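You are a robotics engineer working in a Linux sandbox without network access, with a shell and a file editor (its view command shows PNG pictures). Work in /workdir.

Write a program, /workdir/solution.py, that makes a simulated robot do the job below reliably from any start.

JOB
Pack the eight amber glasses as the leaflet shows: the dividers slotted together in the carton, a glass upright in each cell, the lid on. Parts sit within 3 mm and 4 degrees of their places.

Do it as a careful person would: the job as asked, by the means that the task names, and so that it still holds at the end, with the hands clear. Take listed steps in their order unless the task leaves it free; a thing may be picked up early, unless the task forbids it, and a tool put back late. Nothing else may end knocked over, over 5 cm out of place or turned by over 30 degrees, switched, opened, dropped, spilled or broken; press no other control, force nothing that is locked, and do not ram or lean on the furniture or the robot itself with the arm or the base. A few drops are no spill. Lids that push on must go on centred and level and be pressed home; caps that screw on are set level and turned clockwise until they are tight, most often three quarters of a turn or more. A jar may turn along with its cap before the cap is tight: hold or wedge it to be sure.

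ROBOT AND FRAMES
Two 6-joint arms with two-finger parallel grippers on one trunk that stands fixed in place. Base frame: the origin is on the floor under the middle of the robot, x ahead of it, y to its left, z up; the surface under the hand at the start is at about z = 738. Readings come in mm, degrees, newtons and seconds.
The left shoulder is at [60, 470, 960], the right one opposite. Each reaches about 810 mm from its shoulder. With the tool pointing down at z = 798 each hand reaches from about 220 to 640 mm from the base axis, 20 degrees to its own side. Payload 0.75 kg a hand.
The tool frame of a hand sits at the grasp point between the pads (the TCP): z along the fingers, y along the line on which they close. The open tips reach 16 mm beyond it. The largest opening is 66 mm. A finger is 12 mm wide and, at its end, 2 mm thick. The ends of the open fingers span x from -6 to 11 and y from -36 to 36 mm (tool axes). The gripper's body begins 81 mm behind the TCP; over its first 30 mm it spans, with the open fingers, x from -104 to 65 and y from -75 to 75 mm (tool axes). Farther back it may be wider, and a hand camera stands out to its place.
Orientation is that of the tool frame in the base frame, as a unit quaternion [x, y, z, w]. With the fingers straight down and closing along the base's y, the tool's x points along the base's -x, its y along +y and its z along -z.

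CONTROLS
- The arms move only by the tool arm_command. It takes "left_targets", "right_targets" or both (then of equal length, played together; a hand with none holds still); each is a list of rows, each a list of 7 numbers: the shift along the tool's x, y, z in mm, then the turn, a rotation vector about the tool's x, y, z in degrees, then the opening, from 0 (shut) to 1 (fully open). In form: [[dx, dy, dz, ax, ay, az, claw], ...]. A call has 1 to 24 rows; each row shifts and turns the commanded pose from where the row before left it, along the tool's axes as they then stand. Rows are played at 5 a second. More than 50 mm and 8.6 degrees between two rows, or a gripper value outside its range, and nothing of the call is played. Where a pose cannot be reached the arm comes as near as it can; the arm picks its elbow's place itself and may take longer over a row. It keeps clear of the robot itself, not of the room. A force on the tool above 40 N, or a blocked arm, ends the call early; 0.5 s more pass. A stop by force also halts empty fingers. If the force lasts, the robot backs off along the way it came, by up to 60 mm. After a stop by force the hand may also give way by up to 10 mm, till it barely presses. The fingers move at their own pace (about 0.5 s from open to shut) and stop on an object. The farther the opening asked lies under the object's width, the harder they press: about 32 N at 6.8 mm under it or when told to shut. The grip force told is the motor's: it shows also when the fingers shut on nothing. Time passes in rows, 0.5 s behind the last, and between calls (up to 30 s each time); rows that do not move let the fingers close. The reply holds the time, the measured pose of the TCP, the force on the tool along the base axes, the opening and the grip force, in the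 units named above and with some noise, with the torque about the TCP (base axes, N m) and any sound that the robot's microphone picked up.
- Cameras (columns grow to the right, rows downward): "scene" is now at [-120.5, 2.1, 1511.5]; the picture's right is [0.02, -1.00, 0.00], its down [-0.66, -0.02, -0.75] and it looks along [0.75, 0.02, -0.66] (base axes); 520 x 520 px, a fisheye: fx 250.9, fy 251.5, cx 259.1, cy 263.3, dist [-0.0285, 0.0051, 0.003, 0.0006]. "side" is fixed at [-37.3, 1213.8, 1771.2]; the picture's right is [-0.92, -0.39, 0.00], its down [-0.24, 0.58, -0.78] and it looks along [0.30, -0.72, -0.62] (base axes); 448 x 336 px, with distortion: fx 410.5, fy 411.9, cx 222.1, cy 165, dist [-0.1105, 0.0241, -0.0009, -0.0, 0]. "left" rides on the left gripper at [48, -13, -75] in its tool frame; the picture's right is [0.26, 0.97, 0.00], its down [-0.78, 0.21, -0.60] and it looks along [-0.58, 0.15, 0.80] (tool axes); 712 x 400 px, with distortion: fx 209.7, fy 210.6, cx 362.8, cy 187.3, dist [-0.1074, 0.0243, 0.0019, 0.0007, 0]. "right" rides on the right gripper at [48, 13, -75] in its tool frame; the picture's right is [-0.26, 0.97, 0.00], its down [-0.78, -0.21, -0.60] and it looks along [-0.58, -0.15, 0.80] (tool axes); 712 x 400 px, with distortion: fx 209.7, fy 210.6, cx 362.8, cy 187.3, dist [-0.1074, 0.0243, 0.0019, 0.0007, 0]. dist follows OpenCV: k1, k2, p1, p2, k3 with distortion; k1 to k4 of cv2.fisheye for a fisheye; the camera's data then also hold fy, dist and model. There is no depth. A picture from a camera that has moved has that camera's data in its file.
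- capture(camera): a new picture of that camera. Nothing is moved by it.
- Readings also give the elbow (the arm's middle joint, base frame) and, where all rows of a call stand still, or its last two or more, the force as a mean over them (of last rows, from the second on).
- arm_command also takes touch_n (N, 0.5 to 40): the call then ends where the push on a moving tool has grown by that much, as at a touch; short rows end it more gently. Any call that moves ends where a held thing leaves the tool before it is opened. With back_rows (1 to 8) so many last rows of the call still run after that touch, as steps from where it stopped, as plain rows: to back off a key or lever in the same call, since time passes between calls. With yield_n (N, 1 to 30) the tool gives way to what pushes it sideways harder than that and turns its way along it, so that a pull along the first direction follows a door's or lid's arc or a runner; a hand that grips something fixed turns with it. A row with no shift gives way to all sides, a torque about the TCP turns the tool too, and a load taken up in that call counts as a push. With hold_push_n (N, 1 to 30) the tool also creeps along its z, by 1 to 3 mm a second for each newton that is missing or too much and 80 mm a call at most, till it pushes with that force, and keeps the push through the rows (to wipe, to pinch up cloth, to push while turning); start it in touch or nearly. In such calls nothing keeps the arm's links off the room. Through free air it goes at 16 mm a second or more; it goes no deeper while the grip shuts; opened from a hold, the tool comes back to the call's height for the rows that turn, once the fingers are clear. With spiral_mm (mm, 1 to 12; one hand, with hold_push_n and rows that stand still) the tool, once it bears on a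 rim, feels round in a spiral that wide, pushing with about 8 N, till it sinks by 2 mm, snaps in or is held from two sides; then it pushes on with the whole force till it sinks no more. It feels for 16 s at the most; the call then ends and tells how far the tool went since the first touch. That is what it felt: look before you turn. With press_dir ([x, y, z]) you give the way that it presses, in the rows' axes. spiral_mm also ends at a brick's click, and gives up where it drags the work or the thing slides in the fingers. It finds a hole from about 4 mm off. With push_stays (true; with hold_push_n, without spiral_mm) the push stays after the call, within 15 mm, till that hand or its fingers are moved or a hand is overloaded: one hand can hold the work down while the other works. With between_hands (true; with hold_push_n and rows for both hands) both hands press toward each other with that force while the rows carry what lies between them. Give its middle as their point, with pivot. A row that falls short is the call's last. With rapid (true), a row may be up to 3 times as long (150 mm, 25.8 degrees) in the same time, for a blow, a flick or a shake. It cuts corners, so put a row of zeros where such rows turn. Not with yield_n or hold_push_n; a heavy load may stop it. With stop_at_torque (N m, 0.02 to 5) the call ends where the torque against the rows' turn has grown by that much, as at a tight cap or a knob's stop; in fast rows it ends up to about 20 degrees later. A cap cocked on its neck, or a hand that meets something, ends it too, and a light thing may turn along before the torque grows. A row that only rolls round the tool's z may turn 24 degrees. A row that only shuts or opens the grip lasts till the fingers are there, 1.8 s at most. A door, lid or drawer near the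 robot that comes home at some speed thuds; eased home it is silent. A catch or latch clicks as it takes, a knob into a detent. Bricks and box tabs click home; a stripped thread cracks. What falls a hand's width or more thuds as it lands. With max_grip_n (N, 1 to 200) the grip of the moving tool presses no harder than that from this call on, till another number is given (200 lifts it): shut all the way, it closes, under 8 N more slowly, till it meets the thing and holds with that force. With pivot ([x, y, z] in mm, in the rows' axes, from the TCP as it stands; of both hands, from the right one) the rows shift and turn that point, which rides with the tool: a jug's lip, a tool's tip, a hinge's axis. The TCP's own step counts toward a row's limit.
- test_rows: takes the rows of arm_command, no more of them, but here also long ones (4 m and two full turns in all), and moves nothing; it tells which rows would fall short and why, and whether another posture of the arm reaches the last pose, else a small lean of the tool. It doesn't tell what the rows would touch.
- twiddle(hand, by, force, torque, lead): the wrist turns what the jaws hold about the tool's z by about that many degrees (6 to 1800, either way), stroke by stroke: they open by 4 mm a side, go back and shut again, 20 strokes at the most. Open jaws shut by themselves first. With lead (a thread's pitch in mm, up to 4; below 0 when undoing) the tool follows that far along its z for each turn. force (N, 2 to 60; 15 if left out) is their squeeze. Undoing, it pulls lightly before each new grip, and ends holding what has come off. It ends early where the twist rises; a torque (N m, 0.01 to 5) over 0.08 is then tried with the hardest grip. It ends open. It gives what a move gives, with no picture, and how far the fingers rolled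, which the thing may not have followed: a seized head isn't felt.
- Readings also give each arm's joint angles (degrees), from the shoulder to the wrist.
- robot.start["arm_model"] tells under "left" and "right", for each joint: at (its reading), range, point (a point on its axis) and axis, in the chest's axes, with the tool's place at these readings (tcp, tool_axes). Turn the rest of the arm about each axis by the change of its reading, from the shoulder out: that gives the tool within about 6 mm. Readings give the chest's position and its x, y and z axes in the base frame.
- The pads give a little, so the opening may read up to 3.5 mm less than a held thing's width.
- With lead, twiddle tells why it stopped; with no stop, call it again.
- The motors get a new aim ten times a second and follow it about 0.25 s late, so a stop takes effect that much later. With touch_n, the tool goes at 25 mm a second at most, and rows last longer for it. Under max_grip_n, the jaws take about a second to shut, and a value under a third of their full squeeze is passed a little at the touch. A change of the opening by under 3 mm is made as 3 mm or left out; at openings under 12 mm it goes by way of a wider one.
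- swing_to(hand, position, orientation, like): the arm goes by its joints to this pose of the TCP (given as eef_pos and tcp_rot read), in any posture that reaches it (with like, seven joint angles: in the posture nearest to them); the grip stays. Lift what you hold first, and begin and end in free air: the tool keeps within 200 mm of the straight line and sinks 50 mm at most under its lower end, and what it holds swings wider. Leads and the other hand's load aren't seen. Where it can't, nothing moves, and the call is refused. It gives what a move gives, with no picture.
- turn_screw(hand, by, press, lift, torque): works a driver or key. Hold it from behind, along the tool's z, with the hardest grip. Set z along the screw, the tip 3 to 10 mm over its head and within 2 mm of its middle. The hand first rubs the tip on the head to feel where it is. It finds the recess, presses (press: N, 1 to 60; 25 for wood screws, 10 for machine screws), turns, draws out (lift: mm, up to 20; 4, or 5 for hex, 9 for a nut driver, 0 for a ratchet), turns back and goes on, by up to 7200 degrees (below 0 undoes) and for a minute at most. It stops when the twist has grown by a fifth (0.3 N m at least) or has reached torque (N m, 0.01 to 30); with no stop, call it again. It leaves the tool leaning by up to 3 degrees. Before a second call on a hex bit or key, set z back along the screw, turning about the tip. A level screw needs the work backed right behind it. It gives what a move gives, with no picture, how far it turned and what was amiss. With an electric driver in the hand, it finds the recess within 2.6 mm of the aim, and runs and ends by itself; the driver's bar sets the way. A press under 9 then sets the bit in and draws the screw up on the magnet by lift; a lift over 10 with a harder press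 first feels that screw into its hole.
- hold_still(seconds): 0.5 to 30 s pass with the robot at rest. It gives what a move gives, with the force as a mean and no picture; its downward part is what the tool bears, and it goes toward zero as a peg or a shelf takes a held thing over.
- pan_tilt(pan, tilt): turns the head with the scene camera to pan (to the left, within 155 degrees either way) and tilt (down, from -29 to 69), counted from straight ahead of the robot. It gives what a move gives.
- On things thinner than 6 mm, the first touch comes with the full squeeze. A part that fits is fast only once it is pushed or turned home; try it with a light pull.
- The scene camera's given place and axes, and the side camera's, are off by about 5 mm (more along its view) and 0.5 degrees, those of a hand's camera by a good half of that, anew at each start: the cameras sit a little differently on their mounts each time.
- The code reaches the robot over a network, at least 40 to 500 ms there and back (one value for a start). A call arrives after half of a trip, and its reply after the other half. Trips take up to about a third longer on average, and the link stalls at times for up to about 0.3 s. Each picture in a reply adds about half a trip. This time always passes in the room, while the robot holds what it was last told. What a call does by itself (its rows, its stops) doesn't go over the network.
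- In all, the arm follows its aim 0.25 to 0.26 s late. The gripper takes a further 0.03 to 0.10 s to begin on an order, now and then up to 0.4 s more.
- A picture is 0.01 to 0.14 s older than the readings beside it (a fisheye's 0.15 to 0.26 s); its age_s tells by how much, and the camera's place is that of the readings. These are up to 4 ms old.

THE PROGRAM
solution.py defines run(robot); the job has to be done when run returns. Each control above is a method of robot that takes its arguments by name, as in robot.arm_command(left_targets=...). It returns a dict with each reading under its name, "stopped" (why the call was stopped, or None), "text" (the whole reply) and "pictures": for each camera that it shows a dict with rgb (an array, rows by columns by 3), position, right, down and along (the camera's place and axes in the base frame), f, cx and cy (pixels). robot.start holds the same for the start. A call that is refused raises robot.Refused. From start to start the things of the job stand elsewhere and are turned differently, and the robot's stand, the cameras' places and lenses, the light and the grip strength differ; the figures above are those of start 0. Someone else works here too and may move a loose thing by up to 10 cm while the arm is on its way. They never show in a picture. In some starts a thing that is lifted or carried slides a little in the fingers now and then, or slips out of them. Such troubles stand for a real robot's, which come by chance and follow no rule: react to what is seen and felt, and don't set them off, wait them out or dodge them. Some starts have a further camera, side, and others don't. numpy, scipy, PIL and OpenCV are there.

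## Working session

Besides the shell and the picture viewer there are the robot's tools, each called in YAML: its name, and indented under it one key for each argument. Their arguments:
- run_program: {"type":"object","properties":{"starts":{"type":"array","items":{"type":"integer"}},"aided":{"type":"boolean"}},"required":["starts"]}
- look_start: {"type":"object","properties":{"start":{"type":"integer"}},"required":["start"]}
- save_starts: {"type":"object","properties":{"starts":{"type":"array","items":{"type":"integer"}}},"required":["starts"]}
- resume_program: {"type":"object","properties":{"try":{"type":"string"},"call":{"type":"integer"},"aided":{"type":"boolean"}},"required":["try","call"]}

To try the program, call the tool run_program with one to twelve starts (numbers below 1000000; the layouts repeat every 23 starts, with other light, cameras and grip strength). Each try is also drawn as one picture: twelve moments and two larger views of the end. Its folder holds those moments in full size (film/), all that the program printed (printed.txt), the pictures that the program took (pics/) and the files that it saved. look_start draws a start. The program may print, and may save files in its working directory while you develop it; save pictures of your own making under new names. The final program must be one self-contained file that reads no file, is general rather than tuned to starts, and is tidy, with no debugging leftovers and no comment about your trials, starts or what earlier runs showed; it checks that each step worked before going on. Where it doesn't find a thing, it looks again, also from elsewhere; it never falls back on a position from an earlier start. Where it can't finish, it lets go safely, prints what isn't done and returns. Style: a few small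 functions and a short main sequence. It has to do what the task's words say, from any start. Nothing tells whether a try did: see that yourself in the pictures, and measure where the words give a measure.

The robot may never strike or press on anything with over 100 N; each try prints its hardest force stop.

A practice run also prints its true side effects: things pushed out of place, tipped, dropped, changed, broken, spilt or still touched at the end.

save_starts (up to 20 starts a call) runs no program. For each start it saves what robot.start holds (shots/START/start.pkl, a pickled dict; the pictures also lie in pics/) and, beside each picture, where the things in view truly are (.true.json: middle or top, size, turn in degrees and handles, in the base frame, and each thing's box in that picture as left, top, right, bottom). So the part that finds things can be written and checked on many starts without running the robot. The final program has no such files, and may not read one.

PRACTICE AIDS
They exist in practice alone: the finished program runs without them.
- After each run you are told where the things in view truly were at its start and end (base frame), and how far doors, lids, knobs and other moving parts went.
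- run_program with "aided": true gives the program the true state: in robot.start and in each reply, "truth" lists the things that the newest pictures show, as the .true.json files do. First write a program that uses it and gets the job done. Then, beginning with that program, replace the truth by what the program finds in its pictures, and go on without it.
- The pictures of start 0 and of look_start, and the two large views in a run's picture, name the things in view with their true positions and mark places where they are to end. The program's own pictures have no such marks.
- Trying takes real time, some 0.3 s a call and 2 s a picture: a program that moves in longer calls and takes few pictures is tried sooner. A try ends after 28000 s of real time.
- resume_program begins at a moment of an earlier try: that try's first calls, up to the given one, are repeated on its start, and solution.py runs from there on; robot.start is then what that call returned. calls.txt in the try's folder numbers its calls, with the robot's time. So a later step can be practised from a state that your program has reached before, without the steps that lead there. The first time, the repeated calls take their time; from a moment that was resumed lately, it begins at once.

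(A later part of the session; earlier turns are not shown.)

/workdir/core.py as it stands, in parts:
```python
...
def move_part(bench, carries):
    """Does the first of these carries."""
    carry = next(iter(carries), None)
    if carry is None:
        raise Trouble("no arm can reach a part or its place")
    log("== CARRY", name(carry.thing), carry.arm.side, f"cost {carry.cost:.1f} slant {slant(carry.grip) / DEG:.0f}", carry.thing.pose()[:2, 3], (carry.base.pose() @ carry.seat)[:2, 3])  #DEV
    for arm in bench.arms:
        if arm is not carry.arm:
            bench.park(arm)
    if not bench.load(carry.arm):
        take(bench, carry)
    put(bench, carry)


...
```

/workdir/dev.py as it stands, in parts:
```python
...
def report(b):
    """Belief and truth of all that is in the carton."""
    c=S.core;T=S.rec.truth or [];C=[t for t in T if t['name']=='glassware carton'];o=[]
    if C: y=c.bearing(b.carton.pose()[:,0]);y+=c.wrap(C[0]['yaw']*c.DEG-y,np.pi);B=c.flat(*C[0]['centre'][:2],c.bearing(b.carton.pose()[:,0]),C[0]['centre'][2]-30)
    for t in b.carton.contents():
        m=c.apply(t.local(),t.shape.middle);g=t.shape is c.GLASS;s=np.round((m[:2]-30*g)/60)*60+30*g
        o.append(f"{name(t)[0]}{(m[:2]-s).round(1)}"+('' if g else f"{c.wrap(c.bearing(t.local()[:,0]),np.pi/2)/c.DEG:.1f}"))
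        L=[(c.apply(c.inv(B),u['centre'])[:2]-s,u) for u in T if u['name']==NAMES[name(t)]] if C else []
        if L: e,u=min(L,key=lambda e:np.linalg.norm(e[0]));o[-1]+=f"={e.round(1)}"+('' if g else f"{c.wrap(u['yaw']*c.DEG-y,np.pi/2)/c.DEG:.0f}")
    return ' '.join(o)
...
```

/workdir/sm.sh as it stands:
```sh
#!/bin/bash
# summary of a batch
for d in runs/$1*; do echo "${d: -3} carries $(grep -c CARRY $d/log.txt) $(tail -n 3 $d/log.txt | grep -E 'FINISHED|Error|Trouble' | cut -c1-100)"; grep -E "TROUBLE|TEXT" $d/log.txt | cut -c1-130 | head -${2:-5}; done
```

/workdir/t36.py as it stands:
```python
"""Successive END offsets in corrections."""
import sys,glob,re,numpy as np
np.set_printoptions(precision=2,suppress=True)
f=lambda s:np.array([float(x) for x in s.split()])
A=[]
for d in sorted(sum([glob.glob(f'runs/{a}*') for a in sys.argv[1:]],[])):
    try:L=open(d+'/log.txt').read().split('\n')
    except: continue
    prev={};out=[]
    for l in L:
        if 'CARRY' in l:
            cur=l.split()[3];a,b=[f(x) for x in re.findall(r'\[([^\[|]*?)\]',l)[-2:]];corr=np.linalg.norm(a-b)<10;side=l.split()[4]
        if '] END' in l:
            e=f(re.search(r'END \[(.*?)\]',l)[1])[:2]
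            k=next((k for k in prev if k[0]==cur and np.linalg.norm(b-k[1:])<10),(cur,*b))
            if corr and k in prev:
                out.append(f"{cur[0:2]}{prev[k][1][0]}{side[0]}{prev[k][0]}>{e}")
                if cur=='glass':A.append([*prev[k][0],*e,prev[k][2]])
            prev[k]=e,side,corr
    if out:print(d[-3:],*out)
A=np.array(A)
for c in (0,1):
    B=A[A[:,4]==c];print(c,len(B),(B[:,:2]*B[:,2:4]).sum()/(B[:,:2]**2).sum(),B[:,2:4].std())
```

run_program:
  starts: [250,251,252,253,254,255,256,257,258,259,260,261]
  aided: true

```text
start 250: the program ran to its end; ended at 1111 s after 479 calls; force stops 0; side effects: none; picture: runs/028_start250/film.png
truly, at the start (base frame, mm): glassware carton middle [486.0, -33.0, 761.0], turned -85.0 degrees; long divider middle [585.0, -304.0, 765.0], turned -12.0 degrees; short divider middle [605.0, -210.0, 765.0], turned -12.0 degrees; short divider middle [598.0, -241.0, 765.0], turned -12.0 degrees; short divider middle [592.0, -272.0, 765.0], turned -12.0 degrees; amber glass middle [610.0, 19.0, 771.0], turned 106.0 degrees; amber glass middle [418.0, 267.0, 771.0], turned -6.0 degrees; amber glass middle [551.0, 168.0, 771.0], turned 163.0 degrees; amber glass middle [610.0, 244.0, 771.0], turned 100.0 degrees; amber glass middle [328.0, 46.0, 771.0], turned -141.0 degrees; amber glass middle [636.0, 385.0, 771.0], turned -26.0 degrees; amber glass middle [629.0, -80.0, 771.0], turned 140.0 degrees; amber glass middle [303.0, 137.0, 771.0], turned -19.0 degrees; carton lid middle [628.0, -493.0, 776.0], turned 26.0 degrees; slotted block middle [595.0, -257.0, 742.0], turned -12.0 degrees; arrow block middle [422.0, 483.0, 760.0], turned -84.0 degrees
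truly, at the end (base frame, mm): glassware carton middle [381.0, -93.0, 761.0], turned -179.0 degrees; long divider middle [383.0, -93.0, 761.0], turned 1.0 degrees; short divider middle [442.0, -92.0, 761.0], turned 91.0 degrees; short divider middle [323.0, -93.0, 761.0], turned 91.0 degrees; short divider middle [382.0, -93.0, 761.0], turned 91.0 degrees; amber glass middle [472.0, -122.0, 775.0], turned 77.0 degrees; amber glass middle [351.0, -64.0, 775.0], turned -26.0 degrees; amber glass middle [411.0, -62.0, 775.0], turned 134.0 degrees; amber glass middle [412.0, -122.0, 775.0], turned 111.0 degrees; amber glass middle [291.0, -123.0, 775.0], turned -160.0 degrees; amber glass middle [351.0, -124.0, 775.0], turned -85.0 degrees; amber glass middle [472.0, -60.0, 775.0], turned -170.0 degrees; amber glass middle [290.0, -64.0, 775.0], turned -19.0 degrees; carton lid middle [383.0, -92.0, 804.0], turned 1.0 degrees; arrow block middle [422.0, 483.0, 760.0], turned -84.0 degrees; letter f block middle [421.0, 563.0, 760.0], turned -92.0 degrees
The glasses are packed.

start 251: the program ran to its end; ended at 1162 s after 554 calls; force stops 0; side effects: none; picture: runs/028_start251/film.png
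truly, at the start (base frame, mm): glassware carton middle [427.0, -26.0, 779.0], turned -24.0 degrees; long divider middle [612.0, -320.0, 783.0], turned 18.0 degrees; short divider middle [582.0, -228.0, 783.0], turned 18.0 degrees; short divider middle [592.0, -259.0, 783.0], turned 18.0 degrees; short divider middle [602.0, -289.0, 783.0], turned 18.0 degrees; amber glass middle [434.0, 318.0, 790.0], turned 22.0 degrees; amber glass middle [661.0, 196.0, 790.0], turned -85.0 degrees; amber glass middle [623.0, 271.0, 790.0], turned -107.0 degrees; amber glass middle [394.0, 162.0, 790.0], turned 139.0 degrees; amber glass middle [658.0, 351.0, 790.0], turned 22.0 degrees; amber glass middle [612.0, 84.0, 790.0], turned 64.0 degrees; amber glass middle [636.0, -114.0, 790.0], turned -76.0 degrees; amber glass middle [301.0, 174.0, 790.0], turned 57.0 degrees; carton lid middle [610.0, -477.0, 794.0], turned 175.0 degrees; arrow block middle [407.0, 461.0, 778.0], turned -79.0 degrees; letter u block middle [516.0, 474.0, 778.0], turned -88.0 degrees
truly, at the end (base frame, mm): glassware carton middle [317.0, -66.0, 779.0], turned -91.0 degrees; long divider middle [317.0, -66.0, 779.0], turned 89.0 degrees; short divider middle [317.0, -65.0, 779.0], turned -1.0 degrees; short divider middle [317.0, -126.0, 779.0], turned -1.0 degrees; short divider middle [318.0, -6.0, 779.0], turned -1.0 degrees; amber glass middle [288.0, -35.0, 794.0], turned 1.0 degrees; amber glass middle [348.0, -97.0, 794.0], turned -105.0 degrees; amber glass middle [286.0, -156.0, 794.0], turned -157.0 degrees; amber glass middle [287.0, -96.0, 794.0], turned 149.0 degrees; amber glass middle [349.0, 24.0, 794.0], turned -7.0 degrees; amber glass middle [347.0, -156.0, 794.0], turned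 34.0 degrees; amber glass middle [348.0, -36.0, 794.0], turned -117.0 degrees; amber glass middle [287.0, 25.0, 794.0], turned 57.0 degrees; carton lid middle [318.0, -64.0, 822.0], turned -91.0 degrees; arrow block middle [407.0, 461.0, 778.0], turned -79.0 degrees; letter f block middle [397.0, 540.0, 778.0], turned -86.0 degrees
Trying again: a part is not where it should be.
The glasses are packed.

start 252: the program ran to its end; ended at 1346 s after 606 calls; force stops 0; side effects: none; picture: runs/028_start252/film.png
truly, at the start (base frame, mm): glassware carton middle [544.0, -146.0, 762.0], turned 88.0 degrees; long divider middle [574.0, -449.0, 766.0], turned 1.0 degrees; short divider middle [573.0, -353.0, 766.0], turned 1.0 degrees; short divider middle [573.0, -385.0, 766.0], turned 1.0 degrees; short divider middle [574.0, -417.0, 766.0], turned 1.0 degrees; amber glass middle [570.0, 41.0, 772.0], turned 132.0 degrees; amber glass middle [352.0, 40.0, 772.0], turned 91.0 degrees; amber glass middle [699.0, 107.0, 772.0], turned -148.0 degrees; amber glass middle [487.0, 54.0, 772.0], turned -74.0 degrees; amber glass middle [610.0, 236.0, 772.0], turned -103.0 degrees; amber glass middle [474.0, 190.0, 772.0], turned 8.0 degrees; amber glass middle [315.0, -139.0, 772.0], turned -61.0 degrees; amber glass middle [680.0, -194.0, 772.0], turned 174.0 degrees; carton lid middle [566.0, -569.0, 777.0], turned -8.0 degrees; arrow block middle [481.0, 326.0, 761.0], turned -87.0 degrees; slotted block middle [574.0, -401.0, 743.0], turned 1.0 degrees
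truly, at the end (base frame, mm): glassware carton middle [381.0, -96.0, 762.0], turned -1.0 degrees; long divider middle [382.0, -95.0, 762.0], turned -1.0 degrees; short divider middle [382.0, -95.0, 762.0], turned 90.0 degrees; short divider middle [322.0, -94.0, 762.0], turned 89.0 degrees; short divider middle [443.0, -96.0, 762.0], turned 90.0 degrees; amber glass middle [410.0, -126.0, 776.0], turned 111.0 degrees; amber glass middle [471.0, -67.0, 776.0], turned 81.0 degrees; amber glass middle [471.0, -127.0, 776.0], turned -158.0 degrees; amber glass middle [291.0, -126.0, 776.0], turned -75.0 degrees; amber glass middle [349.0, -126.0, 776.0], turned -139.0 degrees; amber glass middle [352.0, -64.0, 776.0], turned -10.0 degrees; amber glass middle [291.0, -65.0, 776.0], turned 30.0 degrees; amber glass middle [411.0, -64.0, 776.0], turned 104.0 degrees; carton lid middle [382.0, -94.0, 805.0], turned -1.0 degrees; letter f block middle [483.0, 406.0, 761.0], turned -94.0 degrees; letter o block middle [484.0, 486.0, 761.0], turned -93.0 degrees
The glasses are packed.

start 253: the program ran to its end; ended at 1189 s after 535 calls; force stops 0; side effects: none; picture: runs/028_start253/film.png
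truly, at the start (base frame, mm): glassware carton middle [524.0, -47.0, 765.0], turned 43.0 degrees; long divider middle [499.0, -314.0, 769.0], turned -7.0 degrees; short divider middle [510.0, -219.0, 769.0], turned -7.0 degrees; short divider middle [507.0, -251.0, 769.0], turned -7.0 degrees; short divider middle [503.0, -282.0, 769.0], turned -7.0 degrees; amber glass middle [485.0, 138.0, 775.0], turned 116.0 degrees; amber glass middle [330.0, 23.0, 775.0], turned -141.0 degrees; amber glass middle [607.0, 210.0, 775.0], turned -29.0 degrees; amber glass middle [745.0, 312.0, 775.0], turned 116.0 degrees; amber glass middle [626.0, 137.0, 775.0], turned -178.0 degrees; amber glass middle [489.0, 318.0, 775.0], turned -159.0 degrees; amber glass middle [398.0, 318.0, 775.0], turned 17.0 degrees; amber glass middle [635.0, 302.0, 775.0], turned -64.0 degrees; carton lid middle [499.0, -464.0, 780.0], turned -178.0 degrees; slotted block middle [505.0, -267.0, 746.0], turned -7.0 degrees; arrow block middle [446.0, 458.0, 764.0], turned -87.0 degrees
truly, at the end (base frame, mm): glassware carton middle [350.0, -107.0, 765.0], turned 76.0 degrees; long divider middle [349.0, -108.0, 765.0], turned 76.0 degrees; short divider middle [350.0, -108.0, 765.0], turned 166.0 degrees; short divider middle [364.0, -49.0, 765.0], turned -14.0 degrees; short divider middle [334.0, -166.0, 765.0], turned -14.0 degrees; amber glass middle [298.0, -186.0, 779.0], turned 141.0 degrees; amber glass middle [328.0, -69.0, 779.0], turned -131.0 degrees; amber glass middle [402.0, -26.0, 779.0], turned -74.0 degrees; amber glass middle [372.0, -143.0, 779.0], turned 51.0 degrees; amber glass middle [314.0, -128.0, 779.0], turned 117.0 degrees; amber glass middle [342.0, -12.0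, 779.0], turned -28.0 degrees; amber glass middle [357.0, -202.0, 779.0], turned -59.0 degrees; carton lid middle [352.0, -106.0, 808.0], turned -104.0 degrees; arrow block middle [446.0, 458.0, 764.0], turned -87.0 degrees; letter f block middle [447.0, 538.0, 764.0], turned -94.0 degrees; letter o block middle [449.0, 618.0, 764.0], turned -93.0 degrees
Trying again: a part is not where it should be.
The glasses are packed.

start 254: the program ran to its end; ended at 1110 s after 530 calls; force stops 0; side effects: none; picture: runs/028_start254/film.png
truly, at the start (base frame, mm): glassware carton middle [423.0, -113.0, 765.0], turned 30.0 degrees; long divider middle [614.0, -373.0, 769.0], turned -2.0 degrees; short divider middle [617.0, -277.0, 769.0], turned -2.0 degrees; short divider middle [616.0, -309.0, 769.0], turned -2.0 degrees; short divider middle [615.0, -341.0, 769.0], turned -2.0 degrees; amber glass middle [647.0, -51.0, 775.0], turned -177.0 degrees; amber glass middle [643.0, 296.0, 775.0], turned 158.0 degrees; amber glass middle [615.0, 123.0, 775.0], turned -139.0 degrees; amber glass middle [466.0, 239.0, 775.0], turned 114.0 degrees; amber glass middle [394.0, 149.0, 775.0], turned -8.0 degrees; amber glass middle [447.0, 77.0, 775.0], turned -177.0 degrees; amber glass middle [616.0, -149.0, 775.0], turned -52.0 degrees; amber glass middle [579.0, 234.0, 775.0], turned 1.0 degrees; carton lid middle [687.0, -498.0, 780.0], turned -2.0 degrees; arrow block middle [465.0, 367.0, 764.0], turned -82.0 degrees; letter f block middle [461.0, 447.0, 764.0], turned -90.0 degrees
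truly, at the end (base frame, mm): glassware carton middle [424.0, -113.0, 765.0], turned 30.0 degrees; long divider middle [424.0, -113.0, 765.0], turned 30.0 degrees; short divider middle [424.0, -113.0, 765.0], turned 121.0 degrees; short divider middle [372.0, -143.0, 765.0], turned 120.0 degrees; short divider middle [476.0, -83.0, 765.0], turned 121.0 degrees; amber glass middle [488.0, -43.0, 779.0], turned 113.0 degrees; amber glass middle [331.0, -132.0, 779.0], turned 51.0 degrees; amber glass middle [466.0, -125.0, 779.0], turned 171.0 degrees; amber glass middle [362.0, -185.0, 779.0], turned 155.0 degrees; amber glass middle [519.0, -94.0, 779.0], turned 31.0 degrees; amber glass middle [436.0, -72.0, 779.0], turned 174.0 degrees; amber glass middle [384.0, -103.0, 779.0], turned 8.0 degrees; amber glass middle [414.0, -155.0, 779.0], turned 31.0 degrees; carton lid middle [425.0, -113.0, 808.0], turned 30.0 degrees; letter f block middle [461.0, 447.0, 764.0], turned -90.0 degrees; letter o block middle [457.0, 527.0, 764.0], turned -88.0 degrees
Trying again: the left arm was stopped: stopped in row 4 (left hand): the held thing left the tool; the commanded pose is now the measured one.
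The glasses are packed.

start 255: the program ran to its end; ended at 995 s after 465 calls; force stops 0; side effects: none; picture: runs/028_start255/film.png
truly, at the start (base frame, mm): glassware carton middle [382.0, -92.0, 772.0], turned -3.0 degrees; long divider middle [498.0, -323.0, 776.0], turned -2.0 degrees; short divider middle [502.0, -227.0, 776.0], turned -2.0 degrees; short divider middle [500.0, -259.0, 776.0], turned -2.0 degrees; short divider middle [499.0, -291.0, 776.0], turned -2.0 degrees; amber glass middle [604.0, 301.0, 782.0], turned -55.0 degrees; amber glass middle [619.0, -76.0, 782.0], turned -179.0 degrees; amber glass middle [364.0, 395.0, 782.0], turned 148.0 degrees; amber glass middle [363.0, 252.0, 782.0], turned -138.0 degrees; amber glass middle [650.0, 215.0, 782.0], turned -85.0 degrees; amber glass middle [545.0, 68.0, 782.0], turned -156.0 degrees; amber glass middle [287.0, 88.0, 782.0], turned 105.0 degrees; amber glass middle [521.0, 257.0, 782.0], turned -25.0 degrees; carton lid middle [553.0, -520.0, 787.0], turned -48.0 degrees; slotted block middle [500.0, -275.0, 753.0], turned -2.0 degrees; arrow block middle [458.0, 453.0, 771.0], turned -90.0 degrees
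truly, at the end (base frame, mm): glassware carton middle [383.0, -91.0, 772.0], turned -4.0 degrees; long divider middle [382.0, -91.0, 772.0], turned -3.0 degrees; short divider middle [383.0, -90.0, 772.0], turned 86.0 degrees; short divider middle [443.0, -94.0, 772.0], turned 87.0 degrees; short divider middle [322.0, -87.0, 772.0], turned 86.0 degrees; amber glass middle [350.0, -119.0, 786.0], turned -98.0 degrees; amber glass middle [291.0, -115.0, 786.0], turned 106.0 degrees; amber glass middle [295.0, -56.0, 786.0], turned 114.0 degrees; amber glass middle [356.0, -60.0, 786.0], turned -133.0 degrees; amber glass middle [471.0, -128.0, 786.0], turned -159.0 degrees; amber glass middle [410.0, -122.0, 786.0], turned -151.0 degrees; amber glass middle [415.0, -62.0, 786.0], turned 82.0 degrees; amber glass middle [476.0, -67.0, 786.0], turned 0.0 degrees; carton lid middle [384.0, -91.0, 815.0], turned -4.0 degrees; arrow block middle [458.0, 453.0, 771.0], turned -90.0 degrees; letter f block middle [463.0, 533.0, 771.0], turned -97.0 degrees
The glasses are packed.

start 256: the program ran to its end; ended at 1136 s after 526 calls; force stops 0; side effects: none; picture: runs/028_start256/film.png
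truly, at the start (base frame, mm): glassware carton middle [500.0, -50.0, 762.0], turned -96.0 degrees; long divider middle [502.0, -376.0, 766.0], turned -3.0 degrees; short divider middle [507.0, -281.0, 766.0], turned -3.0 degrees; short divider middle [505.0, -313.0, 766.0], turned -3.0 degrees; short divider middle [504.0, -344.0, 766.0], turned -3.0 degrees; amber glass middle [614.0, -43.0, 772.0], turned 88.0 degrees; amber glass middle [540.0, 186.0, 772.0], turned 125.0 degrees; amber glass middle [663.0, 25.0, 772.0], turned 81.0 degrees; amber glass middle [664.0, 142.0, 772.0], turned -92.0 degrees; amber glass middle [673.0, -170.0, 772.0], turned 138.0 degrees; amber glass middle [424.0, 369.0, 772.0], turned -74.0 degrees; amber glass middle [372.0, -110.0, 772.0], turned 108.0 degrees; amber glass middle [566.0, 293.0, 772.0], turned 29.0 degrees; carton lid middle [539.0, -564.0, 777.0], turned -82.0 degrees; arrow block middle [508.0, 413.0, 761.0], turned -92.0 degrees
truly, at the end (base frame, mm): glassware carton middle [311.0, -59.0, 762.0], turned -90.0 degrees; long divider middle [310.0, -58.0, 762.0], turned 90.0 degrees; short divider middle [311.0, -59.0, 762.0], turned 0.0 degrees; short divider middle [311.0, 1.0, 762.0], turned 0.0 degrees; short divider middle [310.0, -118.0, 762.0], turned -1.0 degrees; amber glass middle [281.0, -89.0, 776.0], turned 37.0 degrees; amber glass middle [340.0, -89.0, 776.0], turned 104.0 degrees; amber glass middle [280.0, 31.0, 776.0], turned -18.0 degrees; amber glass middle [341.0, -149.0, 776.0], turned -132.0 degrees; amber glass middle [341.0, 31.0, 776.0], turned -142.0 degrees; amber glass middle [280.0, -28.0, 776.0], turned -105.0 degrees; amber glass middle [340.0, -31.0, 776.0], turned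 -1.0 degrees; carton lid middle [311.0, -58.0, 805.0], turned 90.0 degrees; arrow block middle [508.0, 413.0, 761.0], turned -92.0 degrees; letter f block middle [517.0, 493.0, 761.0], turned -99.0 degrees; slotted block middle [504.0, -330.0, 743.0], turned -3.0 degrees
The glasses are packed.

start 257: the program ran to its end; ended at 1318 s after 600 calls; force stops 0; side effects: none; picture: runs/028_start257/film.png
truly, at the start (base frame, mm): glassware carton middle [494.0, 40.0, 760.0], turned -84.0 degrees; long divider middle [526.0, -219.0, 764.0], turned 7.0 degrees; short divider middle [514.0, -124.0, 764.0], turned 7.0 degrees; short divider middle [518.0, -156.0, 764.0], turned 7.0 degrees; short divider middle [522.0, -187.0, 764.0], turned 7.0 degrees; amber glass middle [314.0, 296.0, 770.0], turned 63.0 degrees; amber glass middle [491.0, 232.0, 770.0], turned -10.0 degrees; amber glass middle [615.0, 430.0, 770.0], turned 128.0 degrees; amber glass middle [624.0, 172.0, 770.0], turned 174.0 degrees; amber glass middle [292.0, 45.0, 770.0], turned -80.0 degrees; amber glass middle [343.0, 449.0, 770.0], turned -117.0 degrees; amber glass middle [605.0, 334.0, 770.0], turned 22.0 degrees; amber glass middle [615.0, 65.0, 770.0], turned -93.0 degrees; carton lid middle [606.0, -359.0, 775.0], turned 32.0 degrees; slotted block middle [520.0, -172.0, 741.0], turned 7.0 degrees; arrow block middle [389.0, 532.0, 759.0], turned -79.0 degrees
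truly, at the end (base frame, mm): glassware carton middle [315.0, -58.0, 760.0], turned -90.0 degrees; long divider middle [315.0, -58.0, 760.0], turned 90.0 degrees; short divider middle [315.0, 2.0, 760.0], turned 0.0 degrees; short divider middle [316.0, -58.0, 760.0], turned 0.0 degrees; short divider middle [316.0, -118.0, 760.0], turned 0.0 degrees; amber glass middle [285.0, -27.0, 774.0], turned 47.0 degrees; amber glass middle [286.0, -149.0, 774.0], turned -104.0 degrees; amber glass middle [346.0, -27.0, 774.0], turned 78.0 degrees; amber glass middle [345.0, 32.0, 774.0], turned 145.0 degrees; amber glass middle [286.0, -88.0, 774.0], turned -79.0 degrees; amber glass middle [284.0, 33.0, 774.0], turned -166.0 degrees; amber glass middle [345.0, -88.0, 774.0], turned -25.0 degrees; amber glass middle [346.0, -148.0, 774.0], turned -117.0 degrees; carton lid middle [316.0, -57.0, 803.0], turned 90.0 degrees; arrow block middle [389.0, 532.0, 759.0], turned -79.0 degrees; letter f block middle [380.0, 611.0, 759.0], turned -87.0 degrees
The glasses are packed.

start 258: the program ran to its end; ended at 1216 s after 579 calls; force stops 0; side effects: none; picture: runs/028_start258/film.png
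truly, at the start (base frame, mm): glassware carton middle [553.0, -176.0, 769.0], turned 8.0 degrees; long divider middle [538.0, -429.0, 773.0], turned -1.0 degrees; short divider middle [540.0, -333.0, 773.0], turned -1.0 degrees; short divider middle [539.0, -365.0, 773.0], turned -1.0 degrees; short divider middle [538.0, -397.0, 773.0], turned -1.0 degrees; amber glass middle [422.0, 1.0, 779.0], turned 150.0 degrees; amber glass middle [317.0, 33.0, 779.0], turned -153.0 degrees; amber glass middle [425.0, 197.0, 779.0], turned 92.0 degrees; amber glass middle [552.0, 46.0, 779.0], turned -18.0 degrees; amber glass middle [568.0, 152.0, 779.0], turned 104.0 degrees; amber glass middle [654.0, 190.0, 779.0], turned 153.0 degrees; amber glass middle [644.0, 47.0, 779.0], turned 160.0 degrees; amber glass middle [728.0, 244.0, 779.0], turned 85.0 degrees; carton lid middle [521.0, -595.0, 784.0], turned 37.0 degrees; slotted block middle [539.0, -381.0, 750.0], turned -1.0 degrees; arrow block middle [485.0, 330.0, 768.0], turned -87.0 degrees
truly, at the end (base frame, mm): glassware carton middle [312.0, -65.0, 769.0], turned 88.0 degrees; long divider middle [312.0, -64.0, 769.0], turned 88.0 degrees; short divider middle [312.0, -64.0, 769.0], turned -2.0 degrees; short divider middle [314.0, -4.0, 769.0], turned -2.0 degrees; short divider middle [310.0, -124.0, 769.0], turned -2.0 degrees; amber glass middle [281.0, -93.0, 783.0], turned 148.0 degrees; amber glass middle [284.0, 27.0, 783.0], turned -144.0 degrees; amber glass middle [282.0, -33.0, 783.0], turned 70.0 degrees; amber glass middle [343.0, -36.0, 783.0], turned -16.0 degrees; amber glass middle [278.0, -152.0, 783.0], turned 63.0 degrees; amber glass middle [338.0, -154.0, 783.0], turned 152.0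 degrees; amber glass middle [346.0, 25.0, 783.0], turned 58.0 degrees; amber glass middle [341.0, -96.0, 783.0], turned 64.0 degrees; carton lid middle [312.0, -64.0, 812.0], turned 88.0 degrees; letter f block middle [488.0, 410.0, 768.0], turned -95.0 degrees; letter o block middle [490.0, 490.0, 768.0], turned -93.0 degrees
Trying again: the left arm was stopped: stopped in row 5 (left hand): the held thing left the tool; the commanded pose is now the measured one.
The glasses are packed.

start 259: the program ran to its end; ended at 1076 s after 530 calls; force stops 0; side effects: none; picture: runs/028_start259/film.png
truly, at the start (base frame, mm): glassware carton middle [483.0, -11.0, 769.0], turned -90.0 degrees; long divider middle [471.0, -288.0, 773.0], turned -2.0 degrees; short divider middle [474.0, -192.0, 773.0], turned -2.0 degrees; short divider middle [473.0, -224.0, 773.0], turned -2.0 degrees; short divider middle [472.0, -256.0, 773.0], turned -2.0 degrees; amber glass middle [339.0, -54.0, 780.0], turned 68.0 degrees; amber glass middle [706.0, 318.0, 780.0], turned -124.0 degrees; amber glass middle [322.0, 263.0, 780.0], turned -78.0 degrees; amber glass middle [454.0, 160.0, 780.0], turned -13.0 degrees; amber glass middle [575.0, 191.0, 780.0], turned 39.0 degrees; amber glass middle [678.0, 126.0, 780.0], turned 31.0 degrees; amber glass middle [607.0, -36.0, 780.0], turned -52.0 degrees; amber glass middle [386.0, 335.0, 780.0], turned -33.0 degrees; carton lid middle [529.0, -468.0, 784.0], turned -153.0 degrees; slotted block middle [472.0, -240.0, 750.0], turned -2.0 degrees; arrow block middle [430.0, 489.0, 768.0], turned -85.0 degrees
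truly, at the end (base frame, mm): glassware carton middle [317.0, -38.0, 769.0], turned -89.0 degrees; long divider middle [316.0, -38.0, 769.0], turned 91.0 degrees; short divider middle [317.0, -38.0, 769.0], turned 1.0 degrees; short divider middle [317.0, -98.0, 769.0], turned 0.0 degrees; short divider middle [316.0, 23.0, 769.0], turned 0.0 degrees; amber glass middle [287.0, -69.0, 784.0], turned 89.0 degrees; amber glass middle [345.0, -7.0, 784.0], turned -163.0 degrees; amber glass middle [284.0, 52.0, 784.0], turned -86.0 degrees; amber glass middle [287.0, -128.0, 784.0], turned -43.0 degrees; amber glass middle [347.0, -69.0, 784.0], turned -59.0 degrees; amber glass middle [346.0, 51.0, 784.0], turned 18.0 degrees; amber glass middle [285.0, -7.0, 784.0], turned -53.0 degrees; carton lid middle [318.0, -37.0, 812.0], turned -89.0 degrees; arrow block middle [430.0, 489.0, 768.0], turned -85.0 degrees; letter f block middle [429.0, 569.0, 768.0], turned -93.0 degrees; letter o block middle [429.0, 649.0, 768.0], turned -91.0 degrees
The glasses are packed.

start 260: the program ran to its end; ended at 1328 s after 602 calls; force stops 0; side effects: none; picture: runs/028_start260/film.png
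truly, at the start (base frame, mm): glassware carton middle [380.0, -138.0, 776.0], turned 101.0 degrees; long divider middle [603.0, -229.0, 780.0], turned 33.0 degrees; short divider middle [552.0, -148.0, 780.0], turned 33.0 degrees; short divider middle [569.0, -175.0, 780.0], turned 33.0 degrees; short divider middle [586.0, -202.0, 780.0], turned 33.0 degrees; amber glass middle [512.0, 309.0, 786.0], turned -158.0 degrees; amber glass middle [493.0, 157.0, 786.0], turned 71.0 degrees; amber glass middle [535.0, 235.0, 786.0], turned 83.0 degrees; amber glass middle [275.0, 217.0, 786.0], turned 149.0 degrees; amber glass middle [577.0, 164.0, 786.0], turned -90.0 degrees; amber glass middle [442.0, 61.0, 786.0], turned -59.0 degrees; amber glass middle [675.0, 250.0, 786.0], turned 81.0 degrees; amber glass middle [559.0, -8.0, 786.0], turned -5.0 degrees; carton lid middle [476.0, -450.0, 791.0], turned 9.0 degrees; letter o block middle [379.0, 661.0, 775.0], turned -87.0 degrees; letter f block middle [385.0, 582.0, 775.0], turned -89.0 degrees
truly, at the end (base frame, mm): glassware carton middle [378.0, -138.0, 776.0], turned 101.0 degrees; long divider middle [377.0, -136.0, 776.0], turned 101.0 degrees; short divider middle [377.0, -136.0, 776.0], turned 11.0 degrees; short divider middle [389.0, -196.0, 776.0], turned 11.0 degrees; short divider middle [366.0, -77.0, 776.0], turned 11.0 degrees; amber glass middle [353.0, -173.0, 790.0], turned -1.0 degrees; amber glass middle [343.0, -114.0, 790.0], turned 81.0 degrees; amber glass middle [366.0, -230.0, 790.0], turned 30.0 degrees; amber glass middle [402.0, -103.0, 790.0], turned -109.0 degrees; amber glass middle [390.0, -43.0, 790.0], turned -44.0 degrees; amber glass middle [424.0, -222.0, 790.0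], turned -73.0 degrees; carton lid middle [379.0, -136.0, 819.0], turned 101.0 degrees; arrow block middle [391.0, 502.0, 775.0], turned -81.0 degrees; letter f block middle [385.0, 582.0, 775.0], turned -89.0 degrees; letter u block middle [500.0, 510.0, 775.0], turned -90.0 degrees; letter o block middle [379.0, 661.0, 775.0], turned -87.0 degrees
Trying again: a part is not where it should be.
The glasses are packed.

start 261: the program ran to its end; ended at 1078 s after 524 calls; force stops 0; side effects: none; picture: runs/028_start261/film.png
truly, at the start (base frame, mm): glassware carton middle [473.0, 14.0, 765.0], turned 1.0 degrees; long divider middle [546.0, -257.0, 769.0], turned 1.0 degrees; short divider middle [545.0, -161.0, 769.0], turned 1.0 degrees; short divider middle [545.0, -193.0, 769.0], turned 1.0 degrees; short divider middle [546.0, -225.0, 769.0], turned 1.0 degrees; amber glass middle [335.0, 381.0, 776.0], turned 77.0 degrees; amber glass middle [358.0, 251.0, 776.0], turned -149.0 degrees; amber glass middle [458.0, 170.0, 776.0], turned -74.0 degrees; amber glass middle [647.0, 126.0, 776.0], turned -4.0 degrees; amber glass middle [640.0, 310.0, 776.0], turned 77.0 degrees; amber glass middle [582.0, 228.0, 776.0], turned -179.0 degrees; amber glass middle [519.0, 316.0, 776.0], turned -166.0 degrees; amber glass middle [555.0, 166.0, 776.0], turned 87.0 degrees; carton lid middle [576.0, -408.0, 780.0], turned 174.0 degrees; arrow block middle [504.0, 507.0, 764.0], turned -90.0 degrees; letter u block middle [613.0, 499.0, 764.0], turned -99.0 degrees
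truly, at the end (base frame, mm): glassware carton middle [312.0, -62.0, 765.0], turned -91.0 degrees; long divider middle [312.0, -62.0, 765.0], turned 89.0 degrees; short divider middle [312.0, -61.0, 765.0], turned -1.0 degrees; short divider middle [312.0, -122.0, 765.0], turned -1.0 degrees; short divider middle [313.0, -1.0, 765.0], turned 0.0 degrees; amber glass middle [281.0, 29.0, 780.0], turned 57.0 degrees; amber glass middle [282.0, -33.0, 780.0], turned -159.0 degrees; amber glass middle [342.0, -34.0, 780.0], turned -74.0 degrees; amber glass middle [341.0, -151.0, 780.0], turned -34.0 degrees; amber glass middle [341.0, -92.0, 780.0], turned 37.0 degrees; amber glass middle [282.0, -152.0, 780.0], turned -170.0 degrees; amber glass middle [343.0, 29.0, 780.0], turned 154.0 degrees; amber glass middle [281.0, -91.0, 780.0], turned 57.0 degrees; carton lid middle [313.0, -60.0, 808.0], turned -91.0 degrees; arrow block middle [504.0, 507.0, 764.0], turned -90.0 degrees; letter f block middle [509.0, 586.0, 764.0], turned -97.0 degrees
The glasses are packed.
```

```bash
cd /workdir && export OPENBLAS_NUM_THREADS=1 && sed -i "s/B=c.flat(\*C\[0\]\['centre'\]\[:2\],c.bearing(b.carton.pose()\[:,0\]),C\[0\]/B=c.flat(*C[0]['centre'][:2],np.clip(c.bearing(b.carton.pose()[:,0]),y-.007,y+.007),C[0]/" dev.py && grep -c "y-.007" dev.py; python3 t34.py 028; ./sm.sh 028; python3 t36.py 028; for r in 252 257 260; do grep -E "CARRY|TROUBLE" runs/028_start$r/log.txt | sed -E 's/== CARRY //; s/cost //; s/slant /s/' | cut -c1-80 | tr '\n' ';'; echo; done
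```

```text
1
250 max believed 1.7 true 2.4 | 251 max believed 1.9 true 1.8 | 252 max believed 1.5 true 2.1 | 253 max believed 1.7 true 59.4 | 254 max believed 1.8 true 2.0 | 255 max believed 1.8 true 1.3 | 256 max believed 1.5 true 2.2 | 257 max believed 1.8 true 1.5 | 258 max believed 1.6 true 3.2 | 259 max believed 1.7 true 2.6 | 260 max believed 2.0 true 2.1 | 261 max believed 1.8 true 1.9 | 
111 settle [0.59 0.51] down [0.89 0.95] end [0.9  0.94] end-down [0.82 0.72] tilt [0.18 0.18] z -0.17837837837837844
true-believed [5.99 0.7 ] within run [5.71 0.6 ] true [6.1  0.98]
share END>1.8,2.2 [np.float64(0.12), np.float64(0.07)]
250 carries 14 [479|179] FINISHED []
251 carries 16 [554|191] FINISHED []
[505|176] TROUBLE a part is not where it should be
252 carries 18 [606|214] FINISHED []
253 carries 15 [535|188] FINISHED []
[20|8] TROUBLE a part is not where it should be
254 carries 16 [530|191] FINISHED []
[244|91] TEXT ['stopped in row 4 (left hand): the held thing left the tool; the commanded pose is now the measured one'] stopped i
[244|91] TROUBLE the left arm was stopped: stopped in row 4 (left hand): the held thing left the tool; the commanded pose is now t
255 carries 13 [465|175] FINISHED []
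256 carries 16 [526|195] FINISHED []
257 carries 17 [600|208] FINISHED []
258 carries 17 [579|202] FINISHED []
[47|14] TEXT ['stopped in row 5 (left hand): the held thing left the tool; the commanded pose is now the measured one'] stopped in
[47|14] TROUBLE the left arm was stopped: stopped in row 5 (left hand): the held thing left the tool; the commanded pose is now th
259 carries 16 [530|194] FINISHED []
260 carries 17 [602|219] FINISHED []
[303|115] TROUBLE a part is not where it should be
261 carries 16 [524|193] FINISHED []
251 glrr[-1.1  2. ]>[ 0.2 -0.1]
252 gllr[0.2 2.2]>[1.7 0.5] gllr[2.6 0. ]>[1.9 2.2] glrr[1.9 2.2]>[0.6 0.5]
254 glrr[1.3 0.8]>[ 1.6 -1. ]
257 gllr[ 0.8 -3. ]>[-0.3  1.4] glrr[-0.3  1.4]>[0.1 0. ]
259 gllr[2.6 1.6]>[ 1.6 -0.3]
260 glrr[-2.2 -0.7]>[ 1.2 -0.7] gllr[1.6 1.3]>[ 1.  -1.3] gllr[-0.8 -2. ]>[-0.3 -0.6]
261 gllr[-1.7 -0.9]>[ 1.2 -1. ] gllr[-0.9 -2. ]>[ 1.3 -0.7]
0 11 0.07836372597338591 1.0763517351921907
1 2 0.2104761904761905 0.25495097567963926
[16|6] glass left 1.8 s28 [312.5 -139.3] [350 175.];[34|12] carton right 1.0 s0 [541.3 -142.1] [375 -90.];[59|19] long right 1.4 s0 [573.2 -443.3] [377.2 -87];[104|36] short right 2.4 s10 [571.8 -346.6] [377.3 -86.9];[139|49] short right 2.3 s10 [573 -378.3] [317 -89.];[169|62] short right 1.7 s10 [574 -410.2] [436.7 -90.1];[214|79] glass left 3.1 s44 [694.5 115.9] [467.4 -122.2];[260|94] glass left 2.6 s36 [567 47.9] [407.6 -121.7];[291|105] glass left 2.0 s28 [605.3 244.8] [347.7 -121.7];[319|116] glass right 1.9 s0 [348.1 -123.9] [348.2 -121.7];[340|123] glass left 1.9 s20 [482.7 59.7] [288 -121.4];[381|138] glass right 1.4 s10 [347.8 44.6] [467.7 -62.3];[410|149] glass right 2.9 s36 [679.5 -186.8] [408.2 -61.9];[446|160] glass left 1.7 s10 [468.6 196.4] [348.1 -61.4];[480|171] glass right 1.8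 s0 [345.4 -61.5] [348.1 -61.5];[501|178] glass right 1.8 s0 [346.3 -63.8] [348 -61.6];[519|185] glass left 1.6 s10 [351 175.2] [287.5 -61.3];[559|200] lid right .9 s0 [567.7 -562.9] [377.9 -91.7];
[26|9] glass left .8 s0 [293.9 44.6] [350 175.];[46|15] carton left 1.2 s15 [494.5 40.1] [315 -60.];[66|22] long right 1.3 s0 [526.5 -219.6] [317 -60.4];[118|39] short right 2.4 s10 [520.7 -154.7] [319.2 -59.1];[154|52] short right 1.9 s10 [525.4 -187.3] [317.6 -119.3];[196|67] short right 2.0 s15 [517.1 -123.5] [317 1.8];[245|84] glass left 2.5 s36 [618.6 65.4] [348.6 -147.9];[274|95] glass left 1.6 s20 [609.7 336.6] [348.2 -87.9];[306|106] glass right 1.8 s0 [345.3 -88.7] [348.3 -87.9];[329|113] glass left 1.3 s10 [617.6 434.4] [347.9 -27.5];[356|124] glass left 1.8 s20 [627 173.8] [347.6 32.3];[385|135] glass left 2.4 s28 [494.5 234] [289.1 -148.2];[419|146] glass left 1.7 s10 [352.2 175.5] [288.5 -88.2];[451|157] glass left 1.4 s0 [318.8 298.7] [287.9 -28.2];[479|168] glass left 1.4 s0 [345.6 451.4] [287.7 31.9];[519|183] glass right 1.8 s0 [350.5 -87.5] [348.5 -87.8];[553|194] lid right .9 s5 [611.1 -357.3] [318.5 -57.9];
[17|7] long right 1.5 s5 [605.7 -220.2] [381.7 -129.5];[66|26] short right 2.1 s10 [551.8 -141.7] [380.6 -132.6];[104|39] short right 2.3 s10 [568.6 -170] [389.7 -191.7];[142|52] short right 1.6 s15 [587 -196.8] [367.2 -74];[189|69] glass right 2.7 s36 [560.1 -2.2] [423.8 -216.2];[217|80] glass right 1.9 s0 [423 -214.5] [424.1 -216.5];[236|87] glass left 3.2 s44 [675.3 256.3] [412.5 -157.6];[279|106] glass right 1.8 s0 [414.9 -159.4] [413.4 -158.1];[298|113] glass left 2.2 s28 [576.8 167.6] [402.2 -99];[303|115] TROUBLE a part is not where it should be;[311|118] glass left 2.1 s28 [580.4 106.5] [402.3 -99.1];[340|129] glass left 1.6 s20 [442.7 65.1] [391.2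 -40.6];[368|140] glass right 4.8 s44 [276.9 220.4] [366.6 -228.9];[400|151] glass left 3.5 s44 [493.5 160.8] [355.2 -169.9];[461|172] glass left 2.3 s28 [535.9 239] [343.6 -111.3];[494|183] glass right 2.0 s0 [341.6 -111] [343.7 -111.4];[513|190] glass left 1.6 s10 [512.6 312.8] [332.1 -52.3];[554|205] lid right .9 s0 [477.3 -447.7] [378.8 -135];
```

```bash
cd /workdir && for d in runs/0*; do [ -f $d/log.txt ] && awk -v d=${d:5} '/CARRY/{n++;c=$4} /TEXT.*left the tool/{print d,"carry",n,c,$1,$6,$7} /slipped from/{print d,"carry",n,c,"SLIPPED"}' $d/log.txt; done; ls runs | wc -l; ls -d runs/02[2-8]* | wc -l
```

```text
015_start101 carry 8 glass [236|83] 5 (left
016_start110 carry 5 glass [183|66] 5 (right
016_start110 carry 5 glass [184|66] 1 (right
016_start115 carry 1 glass [29|8] 5 (left
021_start208 carry 6 glass [198|74] in row
021_start211 carry 14 glass [409|152] 5 (left
021_start214 carry 13 glass [442|155] in row
021_start216 carry 6 glass [206|77] in row
025_start211 carry 1 glass [24|8] 5 (left
025_start211 carry 9 glass [280|97] 4 (left
025_start216 carry 9 glass [284|108] 5 (left
025_start234 carry 8 glass [260|94] 4 (left
025_start234 carry 11 glass [335|117] in row
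025_start234 carry 14 glass [413|144] 5 (left
027_start246 carry 12 glass [375|137] 4 (left
027_start249 carry 16 lid [493|181] 5 (right
028_start254 carry 7 glass [244|91] 4 (left
028_start258 carry 2 glass [47|14] 5 (left
115
59
```

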